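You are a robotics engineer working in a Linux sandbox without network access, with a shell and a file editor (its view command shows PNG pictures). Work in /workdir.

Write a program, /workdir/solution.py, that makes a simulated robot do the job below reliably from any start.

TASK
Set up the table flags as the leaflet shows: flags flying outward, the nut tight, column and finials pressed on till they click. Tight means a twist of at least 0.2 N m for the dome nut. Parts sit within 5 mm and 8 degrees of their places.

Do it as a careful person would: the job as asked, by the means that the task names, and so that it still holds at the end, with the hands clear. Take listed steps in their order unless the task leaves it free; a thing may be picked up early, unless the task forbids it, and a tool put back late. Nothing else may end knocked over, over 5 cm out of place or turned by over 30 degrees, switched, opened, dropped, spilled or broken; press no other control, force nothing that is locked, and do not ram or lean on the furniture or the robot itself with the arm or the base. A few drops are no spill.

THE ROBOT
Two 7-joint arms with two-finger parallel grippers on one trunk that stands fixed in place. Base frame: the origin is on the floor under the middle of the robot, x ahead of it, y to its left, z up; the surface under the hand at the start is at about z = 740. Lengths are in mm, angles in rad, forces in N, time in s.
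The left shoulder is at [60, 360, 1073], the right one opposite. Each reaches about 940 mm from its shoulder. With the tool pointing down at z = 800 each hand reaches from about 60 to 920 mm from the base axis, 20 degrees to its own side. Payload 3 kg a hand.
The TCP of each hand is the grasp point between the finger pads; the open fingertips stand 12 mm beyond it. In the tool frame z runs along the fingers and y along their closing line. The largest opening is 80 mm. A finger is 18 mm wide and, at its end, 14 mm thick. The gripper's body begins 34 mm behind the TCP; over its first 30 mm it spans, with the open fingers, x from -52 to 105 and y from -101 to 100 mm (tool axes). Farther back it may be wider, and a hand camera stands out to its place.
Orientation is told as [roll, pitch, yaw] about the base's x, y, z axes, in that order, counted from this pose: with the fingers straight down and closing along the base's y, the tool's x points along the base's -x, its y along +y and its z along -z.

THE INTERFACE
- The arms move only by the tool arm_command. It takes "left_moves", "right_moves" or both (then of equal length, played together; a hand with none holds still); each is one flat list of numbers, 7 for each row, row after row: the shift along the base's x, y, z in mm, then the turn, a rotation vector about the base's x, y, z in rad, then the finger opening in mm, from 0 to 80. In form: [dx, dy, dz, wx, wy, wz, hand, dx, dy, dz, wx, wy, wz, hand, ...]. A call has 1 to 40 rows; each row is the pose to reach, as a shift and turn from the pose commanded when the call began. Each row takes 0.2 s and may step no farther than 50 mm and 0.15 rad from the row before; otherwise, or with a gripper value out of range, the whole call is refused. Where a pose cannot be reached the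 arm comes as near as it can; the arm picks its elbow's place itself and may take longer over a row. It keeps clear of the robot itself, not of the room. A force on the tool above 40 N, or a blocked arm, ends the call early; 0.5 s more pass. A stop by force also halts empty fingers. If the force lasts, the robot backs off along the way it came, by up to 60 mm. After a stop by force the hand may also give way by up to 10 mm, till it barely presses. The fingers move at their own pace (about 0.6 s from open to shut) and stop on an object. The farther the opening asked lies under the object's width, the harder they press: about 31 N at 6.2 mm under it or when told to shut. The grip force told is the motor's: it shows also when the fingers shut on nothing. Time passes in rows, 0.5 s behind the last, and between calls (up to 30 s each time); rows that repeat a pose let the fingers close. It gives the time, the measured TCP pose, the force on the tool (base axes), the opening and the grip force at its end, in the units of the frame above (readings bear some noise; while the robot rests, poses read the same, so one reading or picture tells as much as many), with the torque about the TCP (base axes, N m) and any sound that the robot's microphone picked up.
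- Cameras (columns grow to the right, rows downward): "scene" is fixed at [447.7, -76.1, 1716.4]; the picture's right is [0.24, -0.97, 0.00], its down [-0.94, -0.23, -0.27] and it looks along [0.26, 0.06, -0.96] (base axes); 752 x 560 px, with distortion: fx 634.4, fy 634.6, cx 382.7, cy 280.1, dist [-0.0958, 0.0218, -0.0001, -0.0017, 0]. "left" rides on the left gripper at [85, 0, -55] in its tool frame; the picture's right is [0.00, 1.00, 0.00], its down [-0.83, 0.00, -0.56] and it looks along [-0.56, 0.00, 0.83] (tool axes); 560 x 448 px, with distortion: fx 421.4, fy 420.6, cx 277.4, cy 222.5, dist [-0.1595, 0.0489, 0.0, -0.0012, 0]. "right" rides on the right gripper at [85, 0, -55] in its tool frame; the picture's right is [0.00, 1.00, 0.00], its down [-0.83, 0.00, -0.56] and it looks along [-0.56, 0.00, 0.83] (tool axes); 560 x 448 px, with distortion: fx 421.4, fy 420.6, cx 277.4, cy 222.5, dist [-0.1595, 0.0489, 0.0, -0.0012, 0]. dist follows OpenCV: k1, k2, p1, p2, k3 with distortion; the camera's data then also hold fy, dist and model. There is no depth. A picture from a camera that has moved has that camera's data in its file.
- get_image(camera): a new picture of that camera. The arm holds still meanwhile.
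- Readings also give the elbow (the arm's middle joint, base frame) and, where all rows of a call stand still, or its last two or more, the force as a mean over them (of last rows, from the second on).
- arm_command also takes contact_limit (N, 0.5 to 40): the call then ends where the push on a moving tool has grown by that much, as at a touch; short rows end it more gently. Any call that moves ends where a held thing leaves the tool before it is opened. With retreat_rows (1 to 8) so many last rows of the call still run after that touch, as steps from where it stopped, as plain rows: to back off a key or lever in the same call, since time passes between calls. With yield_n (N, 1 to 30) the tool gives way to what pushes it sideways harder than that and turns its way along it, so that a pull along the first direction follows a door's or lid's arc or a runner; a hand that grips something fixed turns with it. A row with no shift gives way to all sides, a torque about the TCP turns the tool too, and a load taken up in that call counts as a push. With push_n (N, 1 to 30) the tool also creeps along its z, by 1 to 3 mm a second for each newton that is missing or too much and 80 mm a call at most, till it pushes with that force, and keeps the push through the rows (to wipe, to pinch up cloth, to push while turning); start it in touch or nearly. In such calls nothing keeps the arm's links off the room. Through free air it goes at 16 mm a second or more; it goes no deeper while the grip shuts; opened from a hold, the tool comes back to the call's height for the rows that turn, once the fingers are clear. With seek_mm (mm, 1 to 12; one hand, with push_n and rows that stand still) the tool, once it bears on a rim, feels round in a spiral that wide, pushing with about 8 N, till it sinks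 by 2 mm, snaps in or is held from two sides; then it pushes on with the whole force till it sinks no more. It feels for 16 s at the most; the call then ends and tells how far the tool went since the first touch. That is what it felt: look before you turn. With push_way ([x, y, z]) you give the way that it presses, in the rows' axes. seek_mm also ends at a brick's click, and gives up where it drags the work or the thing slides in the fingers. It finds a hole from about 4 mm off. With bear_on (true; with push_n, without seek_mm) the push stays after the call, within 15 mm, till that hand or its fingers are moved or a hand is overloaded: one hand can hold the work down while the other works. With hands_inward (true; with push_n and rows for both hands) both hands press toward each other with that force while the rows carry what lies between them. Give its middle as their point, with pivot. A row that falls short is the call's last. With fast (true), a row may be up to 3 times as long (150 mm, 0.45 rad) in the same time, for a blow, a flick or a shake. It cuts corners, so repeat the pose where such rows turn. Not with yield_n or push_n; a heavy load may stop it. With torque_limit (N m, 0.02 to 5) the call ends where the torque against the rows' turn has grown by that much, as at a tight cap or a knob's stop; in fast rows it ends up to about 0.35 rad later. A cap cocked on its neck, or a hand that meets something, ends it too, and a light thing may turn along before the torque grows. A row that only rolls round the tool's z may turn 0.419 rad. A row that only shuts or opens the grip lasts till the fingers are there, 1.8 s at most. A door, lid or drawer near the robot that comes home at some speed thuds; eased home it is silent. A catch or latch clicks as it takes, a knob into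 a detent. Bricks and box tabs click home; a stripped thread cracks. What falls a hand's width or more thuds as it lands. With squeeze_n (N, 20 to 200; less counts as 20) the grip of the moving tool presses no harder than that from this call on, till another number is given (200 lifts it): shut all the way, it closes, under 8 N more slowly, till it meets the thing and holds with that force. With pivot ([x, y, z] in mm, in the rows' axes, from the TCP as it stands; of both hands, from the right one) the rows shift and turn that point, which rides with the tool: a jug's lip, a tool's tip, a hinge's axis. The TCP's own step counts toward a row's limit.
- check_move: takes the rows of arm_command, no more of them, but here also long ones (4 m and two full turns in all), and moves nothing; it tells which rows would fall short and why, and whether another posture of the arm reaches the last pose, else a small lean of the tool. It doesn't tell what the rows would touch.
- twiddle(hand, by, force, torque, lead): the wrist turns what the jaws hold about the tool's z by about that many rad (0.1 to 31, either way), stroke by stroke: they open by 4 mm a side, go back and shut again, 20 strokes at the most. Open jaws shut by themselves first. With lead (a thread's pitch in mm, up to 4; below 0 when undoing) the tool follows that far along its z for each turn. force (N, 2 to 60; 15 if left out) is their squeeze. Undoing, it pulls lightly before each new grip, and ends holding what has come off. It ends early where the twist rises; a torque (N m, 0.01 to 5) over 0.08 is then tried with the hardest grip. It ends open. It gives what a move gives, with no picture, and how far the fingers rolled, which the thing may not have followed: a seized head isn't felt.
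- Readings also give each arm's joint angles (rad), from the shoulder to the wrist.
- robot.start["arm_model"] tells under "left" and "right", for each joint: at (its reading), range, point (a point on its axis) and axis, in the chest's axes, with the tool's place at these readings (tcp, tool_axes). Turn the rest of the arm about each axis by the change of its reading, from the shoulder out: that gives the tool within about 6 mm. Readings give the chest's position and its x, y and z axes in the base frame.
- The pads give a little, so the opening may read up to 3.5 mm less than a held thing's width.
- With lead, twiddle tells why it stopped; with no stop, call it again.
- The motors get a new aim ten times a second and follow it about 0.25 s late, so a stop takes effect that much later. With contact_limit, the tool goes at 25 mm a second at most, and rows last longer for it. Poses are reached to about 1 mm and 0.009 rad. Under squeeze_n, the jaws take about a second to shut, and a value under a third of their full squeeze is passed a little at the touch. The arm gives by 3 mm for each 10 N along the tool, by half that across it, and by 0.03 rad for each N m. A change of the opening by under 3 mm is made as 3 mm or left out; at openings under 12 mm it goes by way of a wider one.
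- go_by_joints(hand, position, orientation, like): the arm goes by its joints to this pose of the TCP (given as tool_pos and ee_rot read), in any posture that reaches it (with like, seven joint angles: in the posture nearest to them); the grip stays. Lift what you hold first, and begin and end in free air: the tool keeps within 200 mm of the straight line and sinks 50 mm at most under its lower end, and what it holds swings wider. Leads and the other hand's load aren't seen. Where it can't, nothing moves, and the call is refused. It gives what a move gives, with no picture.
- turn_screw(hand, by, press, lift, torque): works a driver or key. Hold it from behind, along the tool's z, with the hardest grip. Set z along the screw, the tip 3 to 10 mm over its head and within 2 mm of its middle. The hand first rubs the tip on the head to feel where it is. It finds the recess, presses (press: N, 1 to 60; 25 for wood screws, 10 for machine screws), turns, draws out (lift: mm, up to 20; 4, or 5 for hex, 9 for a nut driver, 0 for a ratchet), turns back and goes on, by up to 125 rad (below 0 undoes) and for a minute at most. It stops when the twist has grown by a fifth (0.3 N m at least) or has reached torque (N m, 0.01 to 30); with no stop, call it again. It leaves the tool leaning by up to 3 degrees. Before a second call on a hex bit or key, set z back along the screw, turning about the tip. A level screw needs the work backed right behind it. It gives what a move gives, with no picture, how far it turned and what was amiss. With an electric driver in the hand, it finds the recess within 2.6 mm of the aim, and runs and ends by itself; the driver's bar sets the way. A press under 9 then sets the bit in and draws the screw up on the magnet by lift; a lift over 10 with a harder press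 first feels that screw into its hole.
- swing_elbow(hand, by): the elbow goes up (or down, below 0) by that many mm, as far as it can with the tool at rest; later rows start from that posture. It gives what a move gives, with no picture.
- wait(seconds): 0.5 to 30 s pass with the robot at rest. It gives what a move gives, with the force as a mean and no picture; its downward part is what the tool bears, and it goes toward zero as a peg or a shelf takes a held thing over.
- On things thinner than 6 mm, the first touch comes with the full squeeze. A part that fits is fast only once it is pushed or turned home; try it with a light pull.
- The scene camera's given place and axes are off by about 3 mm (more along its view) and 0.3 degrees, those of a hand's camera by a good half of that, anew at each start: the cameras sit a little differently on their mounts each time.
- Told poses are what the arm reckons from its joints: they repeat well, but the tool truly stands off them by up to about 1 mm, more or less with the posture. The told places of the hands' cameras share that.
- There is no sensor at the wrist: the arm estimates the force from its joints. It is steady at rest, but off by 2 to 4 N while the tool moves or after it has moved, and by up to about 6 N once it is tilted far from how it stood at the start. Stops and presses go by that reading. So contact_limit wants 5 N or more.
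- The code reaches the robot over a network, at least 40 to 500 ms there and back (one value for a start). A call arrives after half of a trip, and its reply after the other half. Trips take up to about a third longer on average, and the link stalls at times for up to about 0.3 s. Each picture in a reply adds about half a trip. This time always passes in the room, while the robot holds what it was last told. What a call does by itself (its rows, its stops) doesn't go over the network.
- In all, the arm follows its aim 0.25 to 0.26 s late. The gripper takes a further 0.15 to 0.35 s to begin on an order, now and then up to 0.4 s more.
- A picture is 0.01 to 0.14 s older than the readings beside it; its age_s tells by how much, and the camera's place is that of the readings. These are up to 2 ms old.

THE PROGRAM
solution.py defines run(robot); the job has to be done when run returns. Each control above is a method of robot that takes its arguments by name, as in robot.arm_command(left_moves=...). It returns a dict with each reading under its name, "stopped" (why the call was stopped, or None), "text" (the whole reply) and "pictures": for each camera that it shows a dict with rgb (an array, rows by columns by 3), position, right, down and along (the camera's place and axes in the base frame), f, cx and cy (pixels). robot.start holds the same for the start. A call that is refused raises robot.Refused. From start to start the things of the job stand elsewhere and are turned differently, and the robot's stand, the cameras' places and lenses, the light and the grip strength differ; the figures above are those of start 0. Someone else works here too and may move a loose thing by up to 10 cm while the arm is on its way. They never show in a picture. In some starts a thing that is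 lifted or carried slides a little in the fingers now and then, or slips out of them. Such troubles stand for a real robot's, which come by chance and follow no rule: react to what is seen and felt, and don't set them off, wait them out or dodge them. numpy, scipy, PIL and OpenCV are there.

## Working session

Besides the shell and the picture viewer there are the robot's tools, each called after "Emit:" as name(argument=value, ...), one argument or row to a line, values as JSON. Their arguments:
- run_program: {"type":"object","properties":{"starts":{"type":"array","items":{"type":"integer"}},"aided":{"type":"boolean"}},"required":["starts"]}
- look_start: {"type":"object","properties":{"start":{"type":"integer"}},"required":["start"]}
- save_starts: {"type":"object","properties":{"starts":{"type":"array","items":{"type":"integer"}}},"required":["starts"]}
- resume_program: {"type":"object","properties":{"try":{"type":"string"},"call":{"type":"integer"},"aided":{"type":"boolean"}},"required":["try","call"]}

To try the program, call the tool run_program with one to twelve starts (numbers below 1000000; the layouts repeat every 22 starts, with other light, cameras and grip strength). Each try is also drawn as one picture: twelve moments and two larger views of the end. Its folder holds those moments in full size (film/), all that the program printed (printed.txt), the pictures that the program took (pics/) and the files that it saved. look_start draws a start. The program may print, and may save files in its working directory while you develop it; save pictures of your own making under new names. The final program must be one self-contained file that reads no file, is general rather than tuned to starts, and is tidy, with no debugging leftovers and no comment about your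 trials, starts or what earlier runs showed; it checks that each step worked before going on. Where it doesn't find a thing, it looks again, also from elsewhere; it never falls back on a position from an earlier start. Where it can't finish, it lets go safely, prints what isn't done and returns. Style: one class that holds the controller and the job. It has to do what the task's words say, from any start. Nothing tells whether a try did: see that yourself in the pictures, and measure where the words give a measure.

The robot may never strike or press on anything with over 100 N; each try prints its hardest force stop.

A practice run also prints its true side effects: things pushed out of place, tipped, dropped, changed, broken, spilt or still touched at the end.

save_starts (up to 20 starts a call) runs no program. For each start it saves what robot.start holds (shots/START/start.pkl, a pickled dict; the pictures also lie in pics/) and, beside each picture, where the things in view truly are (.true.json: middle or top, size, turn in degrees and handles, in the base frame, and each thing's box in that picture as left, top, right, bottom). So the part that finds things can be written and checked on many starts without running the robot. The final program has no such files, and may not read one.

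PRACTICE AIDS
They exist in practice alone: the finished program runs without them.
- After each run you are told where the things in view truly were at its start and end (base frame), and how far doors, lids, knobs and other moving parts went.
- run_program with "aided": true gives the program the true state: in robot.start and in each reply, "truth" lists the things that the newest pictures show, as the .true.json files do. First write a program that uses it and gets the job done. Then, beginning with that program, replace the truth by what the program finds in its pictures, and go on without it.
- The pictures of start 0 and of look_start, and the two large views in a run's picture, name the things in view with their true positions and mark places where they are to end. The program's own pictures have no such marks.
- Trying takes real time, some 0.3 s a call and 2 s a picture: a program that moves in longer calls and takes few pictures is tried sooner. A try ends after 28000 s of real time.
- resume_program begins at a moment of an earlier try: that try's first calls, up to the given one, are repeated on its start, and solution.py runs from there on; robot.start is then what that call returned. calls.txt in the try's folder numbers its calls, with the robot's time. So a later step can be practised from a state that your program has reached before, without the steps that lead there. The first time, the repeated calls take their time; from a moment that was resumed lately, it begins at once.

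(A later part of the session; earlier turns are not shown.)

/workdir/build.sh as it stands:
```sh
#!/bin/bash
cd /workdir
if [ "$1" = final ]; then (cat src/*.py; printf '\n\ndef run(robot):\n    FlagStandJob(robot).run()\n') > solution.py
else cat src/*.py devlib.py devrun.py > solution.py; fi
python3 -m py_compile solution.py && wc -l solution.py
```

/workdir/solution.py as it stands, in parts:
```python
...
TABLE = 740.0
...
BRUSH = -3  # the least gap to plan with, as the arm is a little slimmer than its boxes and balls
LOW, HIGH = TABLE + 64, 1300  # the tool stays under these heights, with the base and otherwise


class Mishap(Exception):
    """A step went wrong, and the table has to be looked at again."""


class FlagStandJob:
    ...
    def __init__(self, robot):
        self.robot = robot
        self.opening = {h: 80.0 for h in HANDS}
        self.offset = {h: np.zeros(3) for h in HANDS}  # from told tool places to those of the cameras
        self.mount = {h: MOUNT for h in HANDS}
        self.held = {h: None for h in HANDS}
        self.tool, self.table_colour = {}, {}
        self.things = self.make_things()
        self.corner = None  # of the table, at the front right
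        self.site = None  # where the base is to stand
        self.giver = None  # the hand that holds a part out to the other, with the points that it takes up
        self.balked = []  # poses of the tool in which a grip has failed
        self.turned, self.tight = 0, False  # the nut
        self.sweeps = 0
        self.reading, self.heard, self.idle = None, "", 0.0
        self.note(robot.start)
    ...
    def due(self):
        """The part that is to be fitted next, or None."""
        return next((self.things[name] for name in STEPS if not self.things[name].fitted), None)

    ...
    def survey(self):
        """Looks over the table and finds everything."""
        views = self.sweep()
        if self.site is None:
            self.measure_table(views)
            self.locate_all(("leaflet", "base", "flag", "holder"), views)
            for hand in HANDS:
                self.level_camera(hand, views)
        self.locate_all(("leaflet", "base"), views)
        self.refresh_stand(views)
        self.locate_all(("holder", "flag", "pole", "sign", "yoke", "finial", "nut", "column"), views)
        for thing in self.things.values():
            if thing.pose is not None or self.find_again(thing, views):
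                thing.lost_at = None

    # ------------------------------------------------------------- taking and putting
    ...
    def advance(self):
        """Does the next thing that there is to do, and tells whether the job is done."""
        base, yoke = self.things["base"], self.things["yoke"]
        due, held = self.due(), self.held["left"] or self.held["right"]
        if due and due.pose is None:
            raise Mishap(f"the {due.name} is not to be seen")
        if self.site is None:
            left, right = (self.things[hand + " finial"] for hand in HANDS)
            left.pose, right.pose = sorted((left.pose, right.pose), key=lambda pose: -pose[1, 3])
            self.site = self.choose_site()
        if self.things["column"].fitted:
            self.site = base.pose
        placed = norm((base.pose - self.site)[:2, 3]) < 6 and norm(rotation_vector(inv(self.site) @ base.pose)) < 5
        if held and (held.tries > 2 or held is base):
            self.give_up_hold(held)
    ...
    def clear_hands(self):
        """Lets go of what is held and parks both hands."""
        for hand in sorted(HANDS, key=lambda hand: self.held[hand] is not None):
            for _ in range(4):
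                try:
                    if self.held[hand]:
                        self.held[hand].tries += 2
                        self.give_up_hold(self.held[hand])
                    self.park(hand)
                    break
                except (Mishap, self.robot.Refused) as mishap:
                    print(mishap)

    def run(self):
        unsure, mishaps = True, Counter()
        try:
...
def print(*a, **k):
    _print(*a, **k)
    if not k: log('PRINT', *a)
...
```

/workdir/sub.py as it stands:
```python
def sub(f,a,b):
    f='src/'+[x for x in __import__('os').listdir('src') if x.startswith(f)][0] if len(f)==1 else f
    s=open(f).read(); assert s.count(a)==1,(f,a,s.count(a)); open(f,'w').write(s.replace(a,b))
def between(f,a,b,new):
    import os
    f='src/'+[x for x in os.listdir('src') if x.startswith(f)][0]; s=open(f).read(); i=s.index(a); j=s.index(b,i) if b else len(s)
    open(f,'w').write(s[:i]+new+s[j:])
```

```bash
cd /workdir && cat src/d_room.py
```

```text
    # ------------------------------------------------------------ room and reach

    def known(self, but=()):
        return [t for t in self.things.values() if t.pose is not None and all(t is not other for other in but)]

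    def obstacles(self, but=()):
        """Points on all known things, and on a fence before whatever stands to the left of the kit."""
        clouds = [carry(t.pose, t.points) for t in self.known(but)]
        edge = max([450] + [carry(t.pose, t.points)[:, 1].max() + 30 for t in self.known() if t.kind == "holder"])
        fence = np.r_[grid(x=(200, 20), z=(90, 15))[:, :3] + [820, edge, TABLE + 90],
                      grid(x=(200, 20), y=(80, 20))[:, :3] + [820, edge + 80, TABLE + 180]]
        return np.asfortranarray(np.concatenate([fence, *clouds] + ([self.giver.points] if self.giver else [])))

    def holding(self, thing):
        """The hand that holds the thing, or None."""
        return next((hand for hand in HANDS if self.held[hand] is thing), None)

    @staticmethod
    def hand_boxes(hand):
        return np.sort(HAND_BOXES * [1, SIDE[hand], 1], axis=1)

    @staticmethod
    def finger_boxes(width):
        half = width / 2
        boxes = np.array([[[-9.5, half, -7], [9.5, half + 14, 12]], [[-12, half, -34], [12, half + 27, -7]]])
        return np.r_[boxes, np.sort(boxes * [1, -1, 1], axis=1)]

    @staticmethod
    def box_gaps(points, boxes):
        """How far each point is from the nearest of the boxes; below 0 inside."""
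        out = np.array([np.maximum(boxes[:, :1, i] - points[:, i], points[:, i] - boxes[:, 1:, i]) for i in range(3)])
        return (np.sqrt(np.square(np.maximum(out, 0)).sum(0)) + np.minimum(out.max(0), 0)).min(0)

    def gaps_to(self, thing, points):
        return self.box_gaps(carry(inv(thing.pose), points), thing.boxes)

    def least_gap(self, boxes, pose, points, most=30):
        """How near the points come to the boxes at this pose, or most if they stay farther off."""
        local = pose[:3, :3].T @ (points.T - pose[:3, 3:])
        near = ((local > boxes[:, 0].min(0)[:, None] - most) & (local < boxes[:, 1].max(0)[:, None] + most)).all(0)
        return self.box_gaps(local[:, near].T, boxes).min(initial=most)

    @staticmethod
    def attitude(hand, tool):
        """The tool's lean from straight down as a rotation vector, its yaw as the wrist counts it, and its bearing."""
        axis = np.array([tool[1, 2], -tool[0, 2], 0])
        lean = unit(axis) * np.degrees(np.arctan2(norm(axis), -tool[2, 2]))
        bearing = heading(tool[:3, 3] - SHOULDER[hand])
        middle = bearing - 45 * SIDE[hand]
        return lean, middle + wrap(heading(-(turn(*-lean) @ tool)[:, 0]) - middle), bearing

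    def upright(self, hand, tool):
        """The pose without its lean."""
        return shift(*tool[:3, 3]) @ turn(z=self.attitude(hand, tool)[1]) @ DOWN

    def way(self, hand, start, goal):
        """The way between two poses as a function of its shares, with its length and its angle."""
        (lean, yaw, _), (end_lean, end_yaw, _) = self.attitude(hand, start), self.attitude(hand, goal)
        span = np.r_[goal[:3, 3] - start[:3, 3], end_lean - lean]

        def at(share):
            return motion(np.r_[start[:3, 3], lean] + share * span) @ turn(z=yaw + share * (end_yaw - yaw)) @ DOWN
        return at, norm(span[:3]), norm(span[3:]) + abs(end_yaw - yaw)

    @staticmethod
    def posture(hand, tool, roll=None):
        """How the arm stands for a pose of the tool and an angle of the last joint.

        Plans go by the angle that puts the wrist straight between shoulder and tool.
        """
        axis, flange = tool[:3, 2], carry(tool, [0, 0, -WRIST_BACK]) - SHOULDER[hand]
        across = np.array([-flange[1], flange[0], 0]) @ tool[:3, :3] / np.hypot(*flange[:2])
        angle = np.arctan2(*across[:2]) if roll is None else -SIDE[hand] * np.radians(roll)
        ahead, hinge = np.array([[-np.cos(angle), np.sin(angle)], [np.sin(angle), np.cos(angle)]]) @ tool[:3, :2].T
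        wrist = flange - WRIST_ASIDE * ahead
        stretch = norm(wrist)
        cosine = (FOREARM ** 2 + stretch ** 2 - UPPER_ARM ** 2) / (2 * FOREARM * stretch)
        splay = np.arccos(min(cosine, 1)) + np.radians(FOREARM_CRANK)
        skew = np.arcsin(wrist @ hinge / stretch)
        bend = np.arctan2(wrist @ ahead, wrist @ axis) - np.arccos(min(np.cos(splay) / np.cos(skew), 1))
        return Record(wrist=wrist + SHOULDER[hand], forearm=np.cos(bend) * axis + np.sin(bend) * ahead,
                      inward=-SIDE[hand] * hinge, stretch=stretch, bend=np.degrees(bend), swing=abs(skew) / splay,
                      roll=wrap(45 - SIDE[hand] * np.degrees(angle)) - 45, sideways=abs(np.degrees(np.arcsin(across[2]))))

    def linkage(self, hand, joints):
        """The tool's pose at these joint angles in rad, and how each joint shifts and turns it."""
        model = self.robot.start["arm_model"][hand]
        pose, points, axes = shift(*self.reading["chest position"]), [], []
        for point, axis, angle in zip(model["point"], model["axis"], np.degrees(joints - model["at"])):
            points.append(carry(pose, point))
            axes.append(pose[:3, :3] @ axis)
            pose = pose @ motion([*point, *np.multiply(angle, axis)]) @ inv(shift(*point))
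        pose = pose @ np.r_[np.c_[np.transpose(model["tool_axes"]), model["tcp"]], SAME[3:]]
        return pose, np.c_[np.cross(axes, pose[:3, 3] - points), np.degrees(axes)].T

    def strain(self, hand, tool, slack=0):
        """How awkward a pose is for the arm; infinite if it is out of reach."""
        arm = self.posture(hand, tool)
        if not (230 < arm.stretch < 717.5 + slack / 2 and arm.bend > -15 - slack and arm.swing < 0.6 + slack / 50
                and arm.sideways < min(10 + max(arm.bend, 0) / 2, 40) + slack):
            return np.inf
        _, yaw, bearing = self.attitude(hand, tool)
        if abs(yaw - bearing + 45 * SIDE[hand]) > 148 + slack:
            return np.inf
        return max(0, (arm.stretch - 650) / 12, (arm.stretch - 690) / 2.5) + abs(yaw - bearing) / 90 + arm.sideways / 15

    def clearance(self, hand, tool, width, points, load=None):
        """How near the arm comes to the points or the table; the load is a held thing's boxes and grip."""
        body = self.hand_boxes(hand)
        gaps = [self.least_gap(np.r_[body, self.finger_boxes(width)], tool, points),
                (body * tool[2, :3]).min(1).sum(1).min() + tool[2, 3] - TABLE]
        if load:
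            gaps.append(self.least_gap(load[0], tool @ load[1], points))
        return min(*gaps, self.arm_gap(hand, tool, points))

    def arm_gap(self, hand, tool, points, roll=None):
        """How near wrist and forearm come to the points."""
        arm = self.posture(hand, tool, roll)
        forearm = arm.wrist - np.outer(range(0, 250, 50), arm.forearm)
        balls = np.r_[carry(tool, WRIST_BALLS), forearm, forearm + 75 * arm.inward]
        near = ((points > balls.min(0) - 90) & (points < balls.max(0) + 90)).all(1)
        return (cdist(points[near], balls) - np.repeat([51, 62, 64], 5)).min(initial=30)

    def clear_share(self, hand, goal):
        """The share of the way to a pose that the arm can go before the posture it drifts into costs it room."""
        at, length, angle = self.way(hand, self.tool[hand], goal)
        joints, points = self.joints(hand), self.obstacles(self.held.values())
        steps = int(length / 10 + angle / 1.5) + 1
        for step in range(steps):
            tool = at((step + 1) / steps)
            pose, effect = self.linkage(hand, joints)
            joints += np.linalg.pinv(effect) @ np.r_[(tool - pose)[:3, 3], rotation_vector(tool @ inv(pose))]
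            gap = self.arm_gap(hand, tool, points, np.degrees(joints[6]))
            if gap < 11 and gap < self.arm_gap(hand, tool, points) - 3:
                return max(step, 1) / steps
        return np.inf

    def is_free(self, hand, start, goal, spare_at):
        """Whether the way between two poses is within reach and has room to spare."""
        at, length, angle = self.way(hand, start, goal)
        share = 1.0
        while share > 0:
            tool = at(share)
            spare = spare_at(tool) if self.strain(hand, tool, slack=10) < np.inf else -1
            if spare < 0:
                return False
            share -= (spare + 6) / (length + 2.2 * angle + 1)
        return True

    def detours(self, hand, trees, ceiling):
        """Poses to try on the way: first those above both ends, then ones near any pose reached so far."""
        ends = [tree[0][0] for tree in trees]
        for rise, end in product((0, 16, 60, 120, 200, 280, 360), ends):
            yield shift(z=min(rise, ceiling - end[2, 3])) @ end
        random = np.random.default_rng(0)
        for _ in range(1500 if ceiling > LOW else 150):
            tree = min(trees, key=len)
            pose = tree[-1 - int(len(tree) * random.random() ** 2)][-1]
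            size = random.choice([8, 25, 70])
            lean, yaw, _ = self.attitude(hand, pose)
            place = pose[:3, 3] + size * (random.normal(size=3) + 0.6 * (UP + unit(SHOULDER[hand] - pose[:3, 3])))
            if ceiling > LOW:
                lean = lean * (1 - size / 150) + size / 10 * random.normal(size=3) * [1, 1, 0]
            place[2] = np.clip(place[2], min(end[2, 3] for end in ends), ceiling)
            yield motion([*place, *lean]) @ turn(z=yaw + size / 3 * random.normal()) @ DOWN

    def route(self, hand, start, goal, width, points, load=None, ceiling=HIGH, inside=-np.inf):
        """The poses of a free way to the goal, or None.

        Away from its ends it keeps above the small parts, and so far inside the table's edges.
        """
        corners = np.array([[0, 0, 12.0]])
        if load:
            corners = carry(load[1], [corner for box in load[0] for corner in product(*box.T)])

        def measure(tool):
            return np.array([self.clearance(hand, tool, width, points, load), carry(tool, corners)[:, 2].min() - TABLE,
                             self.inland(tool[:3, 3]) if load else 0])

        def spare_at(tool):
            wanted = [most] + [had - [1.5, 4, 8] + [0.08 * norm((tool - end)[:3, 3]), 0.5 * norm((tool - end)[:2, 3]), 0]
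                               for end, had in ends]
            return (measure(tool) - np.min(wanted, 0)).min()

        def apart(pose, path):
            return norm((pose - path[-1]) * [90, 90, 90, 1])

        most, least = ([14, 75, inside], BRUSH - 2) if ceiling > LOW else ([7, 4, inside], 6)
        ends = [(end, measure(end)) for end in (start, goal)]
        if ends[1][1][0] < least:
            return None
        if norm((goal - start)[:2, 3]) < 80:
            most[1] = min(had[1] for _, had in ends) - 4
        trees = [[start]], [[goal]]
        for pose in self.detours(hand, trees, ceiling):
            joined = []
            for tree in trees:
                path = min(tree, key=partial(apart, pose))
                if self.is_free(hand, path[-1], pose, spare_at):
                    tree.append(path + [pose])
                    joined.append(tree[-1])
            if len(joined) == 2:
                ahead, path = joined[0][1:] + joined[1][-2::-1], [start]
                while ahead:
                    skip = next(i for i in reversed(range(len(ahead)))
                                if i == 0 or self.is_free(hand, path[-1], ahead[i], spare_at))
                    path.append(ahead[skip])
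                    ahead = ahead[skip + 1:]
                return path[1:]
        return None

    # --------------------------------------------------------------- choosing grips

    @staticmethod
    def spins(thing):
        """The turns that leave the gripped part of a thing as it is."""
        if thing.kind == "base":
            return [SAME]
        return [turn(z=yaw) for yaw in np.arange(0, 360, 360 if thing.kind == "sign" else max(thing.period, 15))]

    def grasps(self, thing, rough=False):
        """The ways to hold a thing, each as a cost and the tool's pose in the thing's frame.

        Rough ones do for moving a thing about the table, but not for fitting it.
        """
        yaws = {"base": (0, 90, 180, 270), "flag": (-18, 18, 162, 198), "sign": (0, 180)}.get(thing.kind, (0,))
        spots = [(0, shift(*HANDLING[thing.kind].spot) @ turn(z=yaw), 0) for yaw in yaws]
        spots += [(cost, move @ spot, 0) for cost, move in OTHER_SPOTS.get(thing.kind, ()) for _, spot, _ in spots]
        if rough:
            spots += [(4 + spot[2, 3] / 20, spot @ turn(z=yaw), 7) for spot, yaws in TIP_SPOTS.get(thing.kind, ())
                      for yaw in yaws]
        floor = 18 if thing.kind == "base" else 0
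        result = []
        for (cost, spot, corner), tilt in product(spots, np.arange(-50, 51, 2.5 if rough else 10)):
            grasp = spot @ turn(y=tilt) @ shift(corner * np.sin(np.radians(tilt)), 0, 5.5) @ DOWN
            lowest = carry(grasp, [[9.5, 0, 12], [-9.5, 0, 12]])[:, 2].min()
            grasp = shift(z=max(0, floor + 1.5 - lowest)) @ grasp
            if self.least_gap(HAND_BOXES, grasp, thing.points) > 2:
                result.append((cost + abs(tilt) / 4, grasp))
        return sorted(result, key=first)

    def side_grasps(self, thing, rough=False):
        """The same for a thing that lies. Rough ones leave no room for the other hand, and may take it askew."""
        lying, result = LYING[thing.kind], []
        spots = [(0, spot) for spot in lying.spots]
        if rough:
            spots = []
            for spot, yaw in product(lying.spots, (0, 180)):
                middle = carry(inv(spot), thing.middle)[0]
                spots += [(5 * abs(x - middle) / thing.radius, spot @ shift(x) @ turn(z=yaw)) for x in (0, *lying.shifts)]
                spots += [(5 + abs(skew) % 90 / 6 + abs(aside) / 2, spot @ shift(middle) @ turn(z=yaw + skew) @ shift(aside))
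                          for skew in lying.skews for aside in ((0, -6, 6) if skew == 90 else [0])]
        for (cost, spot), tilt in product(spots, range(-50, 51, 10) if rough else range(-20, 21, 5)):
            corner = 9.5 * np.sin(np.radians(tilt))
            grasp = spot @ shift(-corner * rough, 0, abs(corner) - lying.reach) @ turn(y=tilt) @ shift(z=12) @ DOWN
            if rough or abs(corner) < 0.45 * lying.reach or abs(tilt) <= 10:
                result.append((cost + (1.5 if rough else 3) * abs(corner), grasp))
        return sorted(result, key=first)

    def rough_grasps(self, thing):
        return (self.side_grasps if self.lies(thing) else self.grasps)(thing, rough=True)

    def lies(self, thing):
        return thing.kind in LYING and bool(thing.pose[2, 2] < 0.7)

    def opening_for(self, thing, grasp):
        if not self.lies(thing):
            return HANDLING[thing.kind].opening
        points = np.abs(carry(inv(grasp), thing.points))
        return min(round(2 * points[(points[:, 0] < 11) & (points[:, 1] < 41), 1].max(initial=0)) + 10, 80)

    def easiest(self, hand, thing, poses, grasp, points, lift, bound):
        """The cost and the pose that suit the arm best, if it holds the thing so there and lift mm above."""
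        best = bound, None
        opening = self.opening_for(thing, grasp)
        for pose in poses:
            tool = pose @ grasp
            raised = shift(*lift * self.way_up(pose)) @ tool
            tip = tool[2, 3] + 12 * tool[2, 2] - np.abs(tool[2, :2]) @ [9, opening / 2 + 10]
            strain, squeeze = 0, np.interp(tip - TABLE, (-3, 0), (15, 0), left=np.inf)
            for at in (tool, raised, tool @ shift(z=-25), (tool + raised) / 2):
                strain = max(strain, self.strain(hand, at, slack=0 if at is tool else 4))
                if strain + squeeze < best[0]:
                    gap = self.clearance(hand, at, opening, points)
                    squeeze = max(squeeze, np.interp(gap, (BRUSH, 4, 16), (24, 6, 0), left=np.inf))
                if strain + squeeze >= best[0]:
                    break
            else:
                balks = sum(norm((np.abs(tool) - np.abs(other)) * [25, 25, 25, 1]) < 10 for other in self.balked)
                balks += not self.giver and self.least_gap(self.finger_boxes(opening)[::2], tool, points) < 0
                best = min(best, (strain + squeeze + 20 * balks, pose), key=first)
        return best

    def drawn_back(self, hand, tool, thing, opening):
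        """The pose behind that of the tool at a thing, as far back as there is room."""
        points = self.obstacles([thing])
        return max((tool @ shift(z=-back) for back in (45, 35, 25)),
                   key=lambda pose: min(10, self.clearance(hand, pose, opening, points)))

    def plan(self, thing, targets, hands=HANDS, lift=20, grasps=None, ignore=()):
        """The best hand and grip to take a thing from where it is to one of the targets, or None."""
        best = Record(cost=np.inf)
        giver, here = self.giver, self.obstacles([thing])
        with self.imagining():
            self.giver = None
            there = self.obstacles([thing, *ignore])
        sources = [thing.pose @ spin for spin in self.spins(thing)]
        targets = [target @ spin for target in targets for spin in self.spins(thing)]
        if giver:
            hands = [OTHER[giver.hand]]
        elif self.holding(thing):
            hands, grasps = [self.holding(thing)], [(0, inv(thing.grip))]
        for (cost, grasp), hand in product(grasps or self.grasps(thing), hands):
            if cost >= best.cost:
                break
            taking, source = (0, thing.pose) if self.held[hand] is thing else \
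                self.easiest(hand, thing, sources, grasp, here, self.lift_out(thing), best.cost - cost)
            if source is None:
                continue
            putting, target = self.easiest(hand, thing, targets, grasp, there, lift, best.cost - cost - taking)
            if target is not None:
                best = Record(cost=cost + taking + putting, hand=hand, grasp=grasp, source=source, target=target)
        return best if best.cost < np.inf else None

    @staticmethod
    def way_up(pose):
        """The direction in which a thing is lifted."""
        return pose[:3, 2] if pose[2, 2] > 0.95 else UP

    @staticmethod
    def lift_out(thing):
        """How far a thing has to be raised to be free of what it stands in."""
        return {"pole": 36, "flag": 46, "sign": 22, "base": 9}.get(thing.kind, 12)
```

```bash
cd /workdir && cat src/b_shapes.py src/c_vision.py
```

```text
    # ------------------------------------------------------------------ shapes

    @staticmethod
    def solid(rings, pose=SAME, colour=None):
        """A convex solid through a stack of rings of points, with its faces and edges."""
        rings = carry(pose, rings)
        levels, n = rings.shape[:2]
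        corners = rings.reshape(-1, 3)
        sides = list(product(range(levels - 1), range(n)))
        quads = [(k * n + i, k * n + (i + 1) % n, (k + 1) * n + (i + 1) % n, (k + 1) * n + i) for k, i in sides]
        quads += [tuple(k * n + j * n // 4 + n // 8 for j in range(4)) for k in (0, levels - 1)]
        quads = corners[np.array(quads)]
        normals = unit(np.cross(quads[:, 2] - quads[:, 0], quads[:, 3] - quads[:, 1]))
        normals *= np.sign(((quads[:, 0] - corners.mean(0)) * normals).sum(1))[:, None]
        edges = [(k * n + i, (k + 1) * n + i, k * n + i, k * n + (i - 1) % n) for k, i in sides]
        edges += [(k * n + i, k * n + (i + 1) % n, (k - 1) * n + i if k else len(sides),
                   k * n + i if k < levels - 1 else len(sides) + 1) for k, i in product(range(levels), range(n))]
        edges = np.array(edges)
        return Record(corners=corners, quads=quads, normals=normals, levels=(normals * quads[:, 0]).sum(1),
                      edges=edges, sharp=(normals[edges[:, 2]] * normals[edges[:, 3]]).sum(1) < 0.8,
                      middle=corners.mean(0), radius=norm(corners - corners.mean(0), axis=1).max(), colour=colour)

    def block(self, levels, pose=SAME, colour=None):
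        """A stack of rectangles, each given as (z, half length, half width)."""
        return self.solid([[(a, b, z), (-a, b, z), (-a, -b, z), (a, -b, z)] for z, a, b in levels], pose, colour)

    def lathe(self, levels, pose=SAME, colour=None):
        """A stack of circles, each given as (z, radius)."""
        a = np.radians(np.arange(0, 360, 15))
        return self.solid([np.c_[r * np.cos(a), r * np.sin(a), np.full(len(a), z)] for z, r in levels], pose, colour)

    def plate(self, levels, x, y, colour):
        """A stack of rectangles with round corners about (x, y) and its mirror images, each given as (z, radius)."""
        a = np.radians(np.concatenate([np.linspace(0, 90, 6) + 90 * k for k in range(4)]))
        centres = np.repeat([(x, y, 0), (-x, y, 0), (-x, -y, 0), (x, -y, 0)], 6, 0)
        return self.solid([centres + np.c_[r * np.cos(a), r * np.sin(a), np.full(len(a), z)] for z, r in levels],
                          colour=colour)

    @staticmethod
    def skin(solid, gap):
        """Points spread over a solid's surface."""
        points = [solid.corners]
        for a, b, c, d in solid.quads:
            u = np.linspace(0, 1, int(norm(b - a) / gap) + 2)[:, None, None]
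            v = np.linspace(0, 1, int(norm(d - a) / gap) + 2)[None, :, None]
            points.append(((a + u * (b - a)) * (1 - v) + (d + u * (c - d)) * v).reshape(-1, 3))
        points = np.concatenate(points)
        return points[np.unique(np.round(points / (0.6 * gap)), axis=0, return_index=True)[1]]

    def make_things(self):
        block, lathe = self.block, self.lathe
        socket = [turn(z=a) @ shift(44, 0, 1.7) @ turn(y=12) for a in (0, 180)]
        shapes = {
            "base": [self.plate([(0, 8), (16.6, 8), (17.6, 7.6), (18, 6.6)], 77, 42, "grey"),
                     block([(0, 5, 5), (12.4, 5, 5), (14, 3.7, 3.7)], BASE_SEATS["column"])]
                    + [block([(0, 44.9, 1.9), (7, 44.9, 1.9), (10.5, 44.9, 0.9)], BASE_SEATS["sign"] @ shift(y=y), "gold")
                       for y in (-5.4, 5.4)]
                    + [block([(0, 1.9, 3.5), (7, 1.9, 3.5), (10.5, 0.9, 3.5)], BASE_SEATS["sign"] @ shift(x))
                       for x in (-42.8, 42.8)],
            "column": [block([(0, 9.8, 9.8), (44.6, 9.8, 9.8)]),
                       block([(44.6, 5, 5), (53.9, 5, 5), (55.8, 3.5, 3.5)], colour="silver"),
                       lathe([(55.8, 2.9), (64.5, 2.9), (66, 2)], colour="silver")],
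            "yoke": [block([(0, 37.7, 10), (11.5, 37.7, 10)], colour="gold"), block([(11, 5.2, 5.2), (11.55, 5.2, 5.2)])]
                    + [lathe([(0, 8.4), (37.6, 8.4)], pose, "gold") for pose in socket],
            "nut": [lathe([(0, 13.1), (11.7, 13.1)]), lathe([(11.7, 13.1), (18, 8.5), (19.6, 1)], colour="silver")],
            "sign": [block([(0, 40, 3), (36, 40, 3)], colour="pale")],
            "leaflet": [block([(0, 210, 96.5), (265, 210, 1)])]}
        for hand, colour in zip(HANDS, ("blue", "red")):
            shapes[hand + " finial"] = [lathe([(0, 6.9), (12.4, 6.9), (14.5, 4.5)], colour="gold"),
                                        lathe([(14.5, 4.5), (19.3, 6.7), (31.3, 0.8)], colour="gold")]
            shapes[hand + " pole"] = [lathe([(88, 6.5), (COLLAR_TOP, 6.5)], colour="gold"),
                                      lathe([(0, 3), (POLE_SHOULDER, 3)], colour="silver"),
                                      lathe([(POLE_SHOULDER, 2), (189.6, 2)])]
            shapes[hand + " flag"] = [lathe([(0, 6), (75, 6)], colour=colour),
                                      block([(0, 55, 1.5), (75, 55, 1.5)], shift(61), colour)]
            shapes[hand + " holder"] = [block([(0, 75, 70), (12, 75, 70)], colour="beech"),
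                                        lathe([(0, 9), (24, 9)], HOLDER_SOCKET[hand]),
                                        lathe([(0, 2.5), (35, 2.5)], HOLDER_PIN[hand])]
        shapes["left holder"] += [block([(0, 30, 2.5), (10, 30, 2.5)], HOLDER_SLOT @ shift(y=y)) for y in (-6, 6)]
        shapes["nut"][0].sharp[:24:2] = True  # its knurl
        things = {}
        for name, solids in shapes.items():
            skins = [self.skin(s, np.clip(s.radius / 12, 3, 14)) for s in solids]
            points = np.concatenate([self.skin(s, np.clip(s.radius / 9, 6, 18)) for s in solids])
            middle = (points.min(0) + points.max(0)) / 2
            boxes = np.array([(s.corners.min(0), s.corners.max(0)) for s in solids])
            marks = [(s.colour, s.middle + (0.85 if s.radius > 50 else 0.6) * (spread(skin, 4 + s.radius // 8) - s.middle))
                     for s, skin in zip(solids, skins) if s.colour]
            kind = name.split()[-1]
            things[name] = Record(name=name, kind=kind, solids=solids, boxes=boxes, points=points, marks=marks,
                                  middle=middle, radius=norm(points - middle, axis=1).max(), period=PERIOD.get(kind, 360),
                                  enough={"column": 0.13, "nut": 0.13, "pole": 0.2}.get(kind, 0.25),
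                                  pose=None, score=0, on=None, grip=None, taken=None, fitted=False, lost_at=None,
                                  tries=0, moves=0, nudges=0)
        things["leaflet"].marks = [("pale", grid(x=(200, 40))[:, :3] + [0, -92, 12])]
        things["sign"].marks = [(colour, grid(x=(32, 8))[:, :3] + z * UP)
                                for colour, z in (("blue", 4.5), ("pale", 13), ("pale", 32))]
        return things

    @staticmethod
    def hidden(solids, points, eye):
        """Which of the points the solids hide from the eye."""
        result = np.zeros(len(points), bool)
        rays = unit(points - eye)
        for solid in solids:
            near = ~result & (norm(np.cross(rays, solid.middle - eye), axis=1) < solid.radius)
            if near.any():
                a = points[near] @ solid.normals.T - solid.levels + 0.04
                b = eye @ solid.normals.T - solid.levels + 0.04
                t = a / np.where(a == b, 1e-9, a - b)
                result[near] = ~((a > 0) & (b > 0)).any(1) & (np.where(a > 0, t, 0).max(1) < np.where(b > 0, t, 1).min(1))
        return result

    def outline(self, solids, eye, gap):
        """Points on the edges that show from the eye, with their directions and weights."""
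        starts, spans = [], []
        for solid in solids:
            front = solid.normals @ eye > solid.levels
            one, other = front[solid.edges[:, 2]], front[solid.edges[:, 3]]
            edges = solid.edges[(one != other) | (solid.sharp & one)]
            starts.append(solid.corners[edges[:, 0]])
            spans.append(solid.corners[edges[:, 1]] - starts[-1])
        starts, spans = np.concatenate(starts), np.concatenate(spans)
        seen = norm(np.cross(spans, unit(starts - eye)), axis=1) / gap
        counts = np.maximum(1, np.round(seen)).astype(int)
        edge = np.repeat(np.arange(len(counts)), counts)
        along = (np.arange(len(edge)) - (np.cumsum(counts) - counts)[edge] + 0.5) / counts[edge]
        points = starts[edge] + spans[edge] * along[:, None]
        keep = ~self.hidden(solids, points, eye)
        return points[keep], unit(spans)[edge][keep], (seen / counts)[edge][keep]


    # ---------------------------------------------------------------- pictures

    def photograph(self, hand):
        """A view from the hand's camera, with the pose of the tool that it was taken from."""
        picture = self.robot.get_image(camera=hand)["pictures"][hand]
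        told = shift(*picture["position"])
        told[:3, :3] = Rotation.from_matrix(np.c_[picture["right"], picture["down"], picture["along"]]).as_matrix()
        tool = told @ inv(MOUNT)
        self.offset[hand] = tool[:3, 3] - self.reading[hand + "_tool_pos"]
        self.set_tool(hand, tool)
        view = Record(hand=hand, tool=tool, pose=tool @ self.mount[hand], rgb=picture["rgb"].astype(np.float32),
                      focal=np.array([picture["f"], picture.get("fy", picture["f"])]),
                      centre=np.array([picture["cx"], picture["cy"]]), dist=picture.get("dist", np.zeros(5)),
                      width=self.reading[hand + "_width"])
        if hand in self.table_colour:
            self.develop(view)
        return view

    @staticmethod
    def project(view, points, camera=None):
        camera = view.pose if camera is None else camera
        local = (points - camera[:3, 3]) @ camera[:3, :3]
        x, y = (np.clip(local[..., i] / np.maximum(local[..., 2], 1), -3, 3) for i in (0, 1))
        k1, k2, p1, p2, k3 = view.dist
        r = x * x + y * y
        gain = 1 + r * (k1 + r * (k2 + r * k3)) + 2 * (p1 * y + p2 * x)
        return np.stack([x * gain + p2 * r, y * gain + p1 * r], -1) * view.focal + view.centre

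    @staticmethod
    def lookup(image, pixels):
        """The image's values at the nearest pixels."""
        height, width = image.shape[:2]
        pixels = (pixels + 0.5).astype(int)
        return image[pixels[..., 1].clip(0, height - 1), pixels[..., 0].clip(0, width - 1)]

    @staticmethod
    def profiles(image, pixels, normals, reach):
        """The image's slope across edges, every half pixel."""
        steps = np.arange(-reach - 1, reach + 1.1, 0.5)
        values = 0
        for aside in (-1.5, 0, 1.5):
            at = (pixels + aside * normals[:, ::-1] * [-1, 1])[:, None] + normals[:, None] * steps[:, None]
            values = values + cv2.remap(image, at.astype(np.float32), None, cv2.INTER_CUBIC,
                                        borderMode=cv2.BORDER_REPLICATE) / 3
        return steps[1:-1], values[:, 2:] - values[:, :-2]

    def calibrate(self, hand, views):
        """Finds how the camera sits from the open pads in its pictures, and its colour cast from the table."""
        spans = np.repeat(PAD_EDGES[:, 1] - PAD_EDGES[:, 0], 12, 0)
        points = np.repeat(PAD_EDGES[:, 0], 12, 0) + spans * np.tile(np.linspace(0, 1, 12), 4)[:, None]
        points, spans = np.r_[points, points * [1, -1, 1]], np.r_[spans, spans * [-1, 1, -1]]
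        grey = cv2.GaussianBlur(np.mean([np.sqrt(v.rgb.mean(2) + 10) for v in views], 0), (0, 0), 0.8)
        lens = views[0]
        ways = self.project(lens, points + 0.01 * spans, MOUNT) - self.project(lens, points, MOUNT)
        normals = unit(ways[:, ::-1] * [1, -1])
        shifts = grid(x=(6, 0.5), y=(6, 0.5), z=(6, 0.5))[:, :3]
        pixels = self.project(lens, points - shifts[:, None], MOUNT)
        contrast = self.lookup(grey, pixels + 2 * normals) - self.lookup(grey, pixels - 2 * normals)
        mount = shift(*shifts[np.tanh(contrast / 2).mean(1).argmax()]) @ MOUNT
        free = np.eye(6)[[0, 1, 2, 5]]
        for _ in range(5):
            pixels = self.project(lens, points, mount)
            steps, slopes = self.profiles(grey, pixels, normals, 3)
            peaks = np.maximum(slopes - 0.6 * slopes.max(1, keepdims=True), 0) + 1e-9
            misses = (peaks * steps).sum(1) / peaks.sum(1)
            weights = slopes.max(1).clip(0, 0.6) / np.sqrt(0.3 + np.abs(misses))
            effect = np.stack([((self.project(lens, points, mount @ m) - pixels) * normals).sum(1) * 10
                               for m in motion(0.1 * free)], 1)
            mount = mount @ motion(np.linalg.lstsq(effect * weights[:, None], misses * weights, rcond=None)[0] @ free)
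        self.mount[hand] = mount
        samples = []
        for view in views:
            view.pose = view.tool @ mount
            pixels = self.project(view, grid(x=(170, 8), y=(340, 8))[:, :3] + [690, 20, TABLE])
            samples.append(self.lookup(view.rgb, pixels)[self.lookup(self.open_area(view), pixels) > 0])
        self.table_colour[hand] = np.median(np.concatenate(samples), 0)
        for view in views:
            self.develop(view)

    def measure_table(self, views):
        """Finds the table's front edge and its right end, beyond which the floor shows."""
        def edge(line, across):
            return line[np.cumsum(self.colour_shares([("table", across[:, :3])], SAME, views, line) - 0.4).argmin()]
        front = edge(grid(x=(130, 2))[:, :3] + [550, 80, TABLE], grid(y=(250, 10)))[0]
        self.corner = np.array([front, edge(grid(y=(250, 2))[:, :3] + [front + 30, -300, TABLE], grid(x=(20, 4)))[1]])

    def inland(self, points):
        """How far the points are from the table's edges, seen from above."""
        return (points[..., :2] - self.corner).min(-1)

    def table_places(self, step):
        places = grid(x=(340, step), y=(480, step))[:, :3] + [810, 0, TABLE]
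        return places[self.inland(places) > -step]

    def open_area(self, view):
        """The mask of the picture without its rim and the fingers."""
        mask = np.zeros(view.rgb.shape[:2], np.uint8)
        mask[1:-1, 1:-1] = 1
        for low, high in self.finger_boxes(view.width):
            pixels = self.project(view, carry(view.tool, list(product(*zip(low, high)))))
            cv2.fillConvexPoly(mask, cv2.convexHull(np.round(pixels).astype(np.int32)), 0)
        return cv2.erode(mask, np.ones((5, 5), np.uint8))

    def develop(self, view):
        """Adds to a view its maps of colours and of edge directions."""
        rgb = view.rgb * (100 / self.table_colour[view.hand]).astype(np.float32)
        view.open = self.open_area(view)
        red, green, blue = cv2.split(np.log(cv2.GaussianBlur(rgb, (0, 0), 1.2) + 4))
        warm, yellow, light = red - green, green - blue, green - np.log(104)
        tint = warm + yellow
        grey = (tint > -0.55) & (tint < -0.19)
        masks = {"grey": grey, "silver": grey & (light > -0.15), "blue": tint < -0.55,
                 "red": warm > 0.42, "gold": (yellow > 0.33) & (warm < 0.35), "pale": (tint > -0.4) & (tint < -0.07),
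                 "beech": (tint > 0.1) & (warm < 0.3) & (yellow < 0.33), "table": (tint > -0.14) & (light > -0.6)}
        view.colours = {name: mask * view.open for name, mask in masks.items()}
        view.tones = cv2.GaussianBlur(np.sqrt(rgb + 10), (0, 0), 0.8) @ TONES
        dx, dy = (cv2.Sobel(view.tones, -1, *order, scale=0.125) for order in ((1, 0), (0, 1)))
        xx, xy, yy = (dx * dx).sum(2), (dx * dy).sum(2), (dy * dy).sum(2)
        view.edges = cv2.GaussianBlur(np.dstack([xx - yy, 2 * xy]) / (xx + yy + FAINT ** 2)[..., None], (0, 0), 0.8)
        view.edges = (view.edges[..., 0] + 1j * view.edges[..., 1]) * view.open

    def shrunk(self, view, times):
        """A coarser copy of a view."""
        rgb = cv2.resize(view.rgb, None, fx=1 / times, fy=1 / times, interpolation=cv2.INTER_AREA)
        view = Record(**{**vars(view), "rgb": rgb, "focal": view.focal / times, "centre": (view.centre + 0.5) / times - 0.5})
        self.develop(view)
        return view

    # ----------------------------------------------------------- finding things

    def in_sight(self, view, points, things):
        """Which points of these things no other known thing hides."""
        result = np.ones(len(points), bool)
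        eye = view.pose[:3, 3]
        rays = unit(points - eye)
        for other in self.known(but=things):
            pose = view.tool @ other.grip if other is self.held[view.hand] else other.pose
            near = norm(np.cross(rays, carry(pose, other.middle) - eye), axis=1) < other.radius
            if near.any():
                back = inv(pose)
                result[near] &= ~self.hidden(other.solids, carry(back, points[near]), carry(back, eye))
        return result

    def edges_seen(self, thing, pose, view, gap):
        """The thing's visible edge points, about gap pixels apart, their pixels, normals there and weights."""
        eye = carry(inv(pose), view.pose[:3, 3])
        points, ways, weights = self.outline(thing.solids, eye, gap * norm(eye - thing.middle) / view.focal[0])
        ahead, points = carry(pose, points + 0.1 * ways), carry(pose, points)
        keep = self.in_sight(view, points, [thing])
        pixels = self.project(view, points[keep])
        normals = unit((self.project(view, ahead[keep]) - pixels)[:, ::-1] * [1, -1])
        return points[keep], pixels, normals, weights[keep]

    def facing(self, thing, pose, views, share=0):
        """The views that have more than this share of the thing in their picture."""
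        points = carry(pose, thing.points[::7])
        return [view for view in views if self.lookup(view.open, self.project(view, points)).mean() > share]

    def edge_scores(self, thing, pose, views, moves=SAME[None]):
        """How well the pictures show the thing's edges after each of the small moves, from 0 to 1."""
        total, count = np.zeros(len(moves)), 3
        for view in self.facing(thing, pose, views):
            points, _, normals, weights = self.edges_seen(thing, pose, view, np.clip(thing.radius / 12, 3, 12))
            pixels = self.project(view, carry(moves, points))
            total += (self.lookup(view.edges, pixels) @ (weights * (normals @ [1, -1j]) ** 2)).real
            count = count + self.lookup(view.open, pixels) @ weights
        return total / count

    def colour_shares(self, marks, pose, views, shifts=np.zeros((1, 3))):
        """Which share of the marks has its colour in the pictures after each of the shifts."""
        total, count = np.zeros(len(shifts)), 0.25 * sum(len(points) for _, points in marks)
        for (colour, points), view in product(marks, views):
            pixels = self.project(view, carry(pose, points) + shifts[:, None])
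            total += self.lookup(view.colours[colour], pixels).sum(1)
            count = count + self.lookup(view.open, pixels).sum(1)
        return total / count

    def judge(self, thing, pose, views):
        """How well edges and colours together show the thing at this pose, from 0 to 1."""
        hits, count = 1, 2
        mirrors_room = thing.kind == "pole" and pose[2, 2] > 0.9
        for (colour, points), view in product(thing.marks[:1] if mirrors_room else thing.marks, views):
            points = carry(pose, points)
            pixels = self.project(view, points[self.in_sight(view, points, [thing])])
            hits += self.lookup(view.colours[colour], pixels).sum()
            count += self.lookup(view.open, pixels).sum()
        return self.edge_scores(thing, pose, views)[0] * min(1, 0.3 + 1.4 * hits / count)

    def match(self, view, pixels, normals, width):
        """How far the picture's edges are from the pixels, within about that width, and how far to trust it."""
        steps, slopes = self.profiles(view.tones, pixels, normals, int(2.5 * width + 1))
        slopes = norm(slopes, axis=2)
        before, at, after = slopes[:, :-2], slopes[:, 1:-1], slopes[:, 2:]
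        peak = (at >= before) & (at > after)
        misses = steps[1:-1] + 0.25 * peak * (before - after) / np.minimum(before - 2 * at + after, -1e-6)
        trust = peak * at ** 2 / (at ** 2 + FAINT ** 2) * np.exp(-0.5 * (misses / width) ** 2)
        return (trust * misses).sum(1) / (trust.sum(1) + 1e-9), trust.max(1)

    def fit(self, things, views, frame, freedom, widths=(3, 2, 1.5, 1, 1, 1)):
        """The move that lays the things, given with their poses, on the edges in the pictures.

        The freedom tells how far they may be off along and about the axes of the frame.
        """
        six = np.zeros(6)
        pairs = [(thing, pose, view) for thing, pose in things for view in self.facing(thing, pose, views)]
        for width in widths:
            move = frame @ motion(six) @ inv(frame)
            nudges = frame @ motion(six + 0.02 * np.eye(6)) @ inv(frame) @ inv(move)
            stiffness = np.diag(1 / np.square(freedom))
            pull = -stiffness @ six
            for thing, pose, view in pairs:
                seen = self.edges_seen(thing, move @ pose, view, 3)
                points, pixels, normals, weights = (a[self.lookup(view.open, seen[1]) > 0] for a in seen)
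                if not len(points):
                    continue
                misses, trust = self.match(view, pixels, normals, width)
                weights = weights * trust
                effect = ((self.project(view, carry(nudges, points)) - pixels) * normals).sum(2) / 0.02
                stiffness += effect * weights @ effect.T
                pull += effect @ (weights * misses)
            six += np.linalg.solve(stiffness, pull)
        return frame @ motion(six) @ inv(frame)

    def best_nearby(self, thing, pose, views, frame, sixes):
        """The best edge score and pose among small motions along and about the axes of the frame."""
        moves = frame @ motion(sixes) @ inv(frame)
        scores = self.edge_scores(thing, pose, views, moves) - 0.005 * norm(sixes, axis=1)
        return scores.max(), moves[scores.argmax()] @ pose

    def hunt(self, thing, pose, views, frame, reach, times, count=10):
        """The best score and pose within a wide reach along and about the axes of the frame, from coarse views on."""
        coarse = [self.shrunk(view, times) for view in views]
        shares = np.random.default_rng(0).uniform(-1, 1, (1000 * count, 6))
        scores = self.edge_scores(thing, pose, coarse, frame @ motion(shares * reach) @ inv(frame))
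        found = []
        for _ in range(count):
            best = shares[scores.argmax()]
            scores[norm((shares - best) * np.greater(reach, 1), axis=1) < 0.3] = -1
            near = frame @ motion(best * reach)
            guess = near @ inv(frame) @ pose
            guess = self.fit([(thing, guess)], coarse, near, np.divide(reach, 2), (2, 1.5, 1)) @ guess
            guess = self.fit([(thing, guess)], views, near, np.divide(reach, 2)) @ guess
            found.append((self.judge(thing, guess, views), guess))
        return max(found, key=first)

    def likely_poses(self, thing, views, rest, places, yaws):
        """Rows of score, x, y, z and yaw where the thing, resting so, has its colour and its surroundings don't."""
        colour, marks = thing.marks[0]
        extent = carry(rest, thing.points)
        low, high = extent.min(0) - [8, 8, 0], extent.max(0) + [8, 8, 0]
        level = max(carry(rest, marks)[:, 2].min() - 5, low[2]) if thing.radius < 50 else low[2]
        ring = [(*(low + (high - low) * [i / 3, j / 3, 0])[:2], level)
                for i, j in product(range(4), repeat=2) if i * j % 3 == 0]
        places = places[self.colour_shares([(colour, [marks.mean(0)])], rest, views, places) > 0.4]
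        for other in self.known(but=[thing]):
            places = places[self.gaps_to(other, places + (low[2] + 5) * UP) > 2]
        rows = []
        for yaw in yaws:
            scores = (self.colour_shares(thing.marks, turn(z=yaw) @ rest, views, places)
                      - 0.7 * self.colour_shares([(colour, ring)], turn(z=yaw), views, places))
            rows.append(np.c_[scores, places, np.full(len(places), yaw)])
        rows = np.concatenate(rows)
        return rows[rows[:, 0] > rows[:, 0].max(initial=0) - 0.25]

    def scan(self, thing, views, rest, around=SAME, reach=np.inf, swing=180):
        """Rough scores and poses of a thing that rests so somewhere on the table."""
        step = 3 if thing.kind == "pole" else np.clip(thing.radius / 12, 3, 8)
        places = self.table_places(step)
        places = places[(norm((places - around[:3, 3])[:, :2], axis=1) < reach) & (places[:, 0] < 950 + thing.radius)]
        rest = shift(*-carry(rest, thing.marks[0][1].mean(0))[:2]) @ rest
        notch = np.degrees(step / norm(carry(rest, thing.points)[:, :2], axis=1).max())
        half = min(swing, thing.period / 2 if abs(rest[2, 2]) > 0.99 else 180)
        rows = self.likely_poses(thing, views, rest, places, heading(around[:, 0]) + np.arange(-half, half, notch))
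        fine = min(0.4 * step, 1.8)
        near = grid(x=(1.6 * step, fine), y=(1.6 * step, fine), rz=(min(half, 1.2 * notch), notch * fine / step))
        found = []
        while len(rows) and len(found) < (12 if thing.radius > 50 else 60):
            _, *place, yaw = rows[rows[:, 0].argmax()]
            found.append(self.best_nearby(thing, shift(*place) @ turn(z=yaw) @ rest, views, shift(*place), near))
            rows = rows[(norm(rows[:, 1:4] - place, axis=1) > 2.1 * step) | (np.abs(wrap(rows[:, 4] - yaw)) > 1.5 * notch)]
        return sorted(found, key=first, reverse=True)

    def search(self, thing, views, rest=SAME, **limits):
        """The best scores and poses of a thing that rests so somewhere on the table."""
        poses = [self.fit([(thing, pose)], views, shift(*pose[:3, 3]), ON_TABLE) @ pose
                 for _, pose in self.scan(thing, views, rest, **limits)[:3]]
        return [(self.judge(thing, pose, views), pose) for pose in poses]

    def has_room(self, thing, pose):
        """Whether a thing could be at this pose without running through the table or other things."""
        points = carry(pose, thing.points[::5])
        return points[:, 2].min() > TABLE - 3 and all((self.gaps_to(other, points) < 0.5).mean() < 0.25
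                                                      for other in self.known(but=[thing]) if other.kind != "leaflet")

    def search_fallen(self, thing, views, leans=(), guesses=(), **limits):
        """The best scores and poses of a thing that may stand, lie or lean on the table or on other things."""
        rough, found = [(1, pose) for pose in guesses], []
        for (roll, pitch), lift in product([*RESTS[thing.kind], *leans], (0, 12, 18)):
            rest = turn(x=roll) @ turn(z=pitch * np.sign(roll))
            rest = shift(z=lift - carry(rest, thing.points)[:, 2].min()) @ rest
            rough += [hit for hit in self.scan(thing, views, rest, **limits)[:9] if self.has_room(thing, hit[1])][:3]
        for _, pose in sorted(rough, key=first, reverse=True)[:12]:
            pose = self.fit([(thing, pose)], views, shift(*pose[:3, 3]), ON_TABLE) @ pose
            found.append((self.judge(thing, pose, views), pose))
        reach, times = ((8, 8, 12, 20, 20, 8), 3) if thing.kind in ("flag", "sign") else ((3, 3, 6, 15, 15, 6), 1)
        for _, pose in sorted(found, key=first, reverse=True)[:3]:
            score, pose = self.hunt(thing, pose, views, shift(*carry(pose, thing.middle)), reach, times, 4)
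            found.append((0.88 * score * self.has_room(thing, pose), pose))
        return found
```

```bash
cd /workdir && rm -rf src_bak6 && cp -r src src_bak6 && python3 - <<'E'
from sub import *
sub('a','''LOW, HIGH = TABLE + 64, 1300  # the tool stays under these heights, with the base and otherwise


class Mishap(Exception):
    """A step went wrong, and the table has to be looked at again."""
''','''LOW, HIGH = TABLE + 64, 1300  # the tool stays under these heights, with the base and otherwise

Mishap = RuntimeError  # a step went wrong, and the table has to be looked at again
''')
sub('a','''        self.robot = robot
''','''        self.robot = robot
        self.setbacks = Mishap, ValueError, robot.Refused
''')
sub('g','''                    break
                except (Mishap, self.robot.Refused) as mishap:
                    print(mishap)

''','''                    break
                except self.setbacks as mishap:
                    print(mishap)

''')
sub('g','except (Mishap, self.robot.Refused) as mishap:','except self.setbacks as mishap:')
sub('g','''        if due and due.pose is None:
            raise Mishap(f"the {due.name} is not to be seen")
''','''        for thing in self.things.values():
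            if thing.pose is None and (thing is due or self.site is None):
                raise Mishap(f"the {thing.name} is not to be seen")
''')
s=open('src/b_shapes.py').read().rstrip('\n')+'\n'; open('src/b_shapes.py','w').write(s)
E
./build.sh final; awk 'length>120{print FILENAME":"FNR": "length}' src/*.py | wc -l;  awk 'length>120{print FILENAME":"FNR": "$0}' src/*.py
python3 - <<'E'
import ast,re,collections
src=open('/workdir/solution.py').read(); t=ast.parse(src)
words=collections.Counter(re.findall(r'\w+',src))
for n in ast.walk(t):
    if isinstance(n,ast.FunctionDef) and words[n.name]<2: print('unused def',n.name)
    if isinstance(n,ast.FunctionDef):
        st={x.id for x in ast.walk(n) if isinstance(x,ast.Name) and isinstance(x.ctx,ast.Store)}|{a.arg for a in n.args.args}
        ld={x.id for x in ast.walk(n) if isinstance(x,ast.Name) and isinstance(x.ctx,ast.Load)}
        if st-ld-{'_'}: print(n.name,'unused',st-ld-{'_'})
for n in t.body:
    if isinstance(n,ast.Assign):
        for x in ast.walk(n):
            if isinstance(x,ast.Name) and isinstance(x.ctx,ast.Store) and words[x.id]<2: print('unused const',x.id)
    if isinstance(n,(ast.Import,ast.ImportFrom)):
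        for a in n.names:
            if words[a.asname or a.name]<2: print('unused import',a.name)
E
python3 -m pyflakes solution.py 2>&1 | head; python3 -m pycodestyle --max-line-length=130 solution.py 2>&1 | head
```

```text
2011 solution.py
22
src/b_shapes.py:56:                     + [block([(0, 44.9, 1.9), (7, 44.9, 1.9), (10.5, 44.9, 0.9)], BASE_SEATS["sign"] @ shift(y=y), "gold")
src/b_shapes.py:63:             "yoke": [block([(0, 37.7, 10), (11.5, 37.7, 10)], colour="gold"), block([(11, 5.2, 5.2), (11.55, 5.2, 5.2)])]
src/b_shapes.py:87:             marks = [(s.colour, s.middle + (0.85 if s.radius > 50 else 0.6) * (spread(skin, 4 + s.radius // 8) - s.middle))
src/b_shapes.py:91:                                   middle=middle, radius=norm(points - middle, axis=1).max(), period=PERIOD.get(kind, 360),
src/b_shapes.py:111:                 result[near] = ~((a > 0) & (b > 0)).any(1) & (np.where(a > 0, t, 0).max(1) < np.where(b > 0, t, 1).min(1))
src/c_vision.py:126:         view = Record(**{**vars(view), "rgb": rgb, "focal": view.focal / times, "centre": (view.centre + 0.5) / times - 0.5})
src/c_vision.py:281:             rows = rows[(norm(rows[:, 1:4] - place, axis=1) > 2.1 * step) | (np.abs(wrap(rows[:, 4] - yaw)) > 1.5 * notch)]
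src/d_room.py:84:                       roll=wrap(45 - SIDE[hand] * np.degrees(angle)) - 45, sideways=abs(np.degrees(np.arcsin(across[2]))))
src/d_room.py:182:             wanted = [most] + [had - [1.5, 4, 8] + [0.08 * norm((tool - end)[:3, 3]), 0.5 * norm((tool - end)[:2, 3]), 0]
src/d_room.py:251:                 spots += [(5 * abs(x - middle) / thing.radius, spot @ shift(x) @ turn(z=yaw)) for x in (0, *lying.shifts)]
src/d_room.py:252:                 spots += [(5 + abs(skew) % 90 / 6 + abs(aside) / 2, spot @ shift(middle) @ turn(z=yaw + skew) @ shift(aside))
src/f_look.py:149:                         and self.in_sight(Record(hand=hand, tool=tool, pose=tool @ MOUNT), point[None], [load, *but])[0]:
src/g_job.py:160:         sources = [thing.pose @ spin for spin in self.spins(thing) + [shift(z=75) @ turn(x=180)] * (thing.kind == "flag")]
src/g_job.py:178:         """Takes up a thing that lies and holds it upright for the other hand, or first lays it where that can be done."""
src/g_job.py:218:         if grasps and self.holding(thing) and np.abs((thing.grip @ grasps[0][1] - SAME) * [25, 25, 25, 1])[:3, 2:].max() > 1.5:
src/g_job.py:279:                 path = self.route(plan.hand, start, goal, 10, self.obstacles([base]), (base.boxes, inv(plan.grasp)), LOW)
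src/g_job.py:291:         stops = [self.site] + [shift(x, self.site[1, 3], TABLE) @ turned for x in (710, 670, 630) if x < base.pose[0, 3] - 20]
src/g_job.py:322:                 self.clearance(hand, move @ raised, NUT_OPENING, np.r_[others, carry(move, own)]), (1, 10), (20, 0), np.inf)
src/g_job.py:340:                     carrying, grip = min([(effort(*g, moves[::3]), g) for g in grips], key=first, default=(np.inf, None))
src/g_job.py:428:             if height < (inv(seat) @ thing.pose)[2, 3] and self.feel(hand, seat @ shift(z=height) @ inv(thing.grip), 7, step):
src/g_job.py:543:         self.let_go(hand, 13 if thing.kind == "sign" else HANDLING[thing.kind].opening, shift(*42 * axis) @ self.tool[hand])
src/g_job.py:603:         elif fallen := [t for t in self.known() if self.lies(t) and ((placed and t is due) or self.fetching_cost(t) < np.inf)]:
unused def __init__
side_grasps unused {'self'}
lies unused {'self'}
python3.13: No module named pyflakes
python3.13: No module named pycodestyle
```

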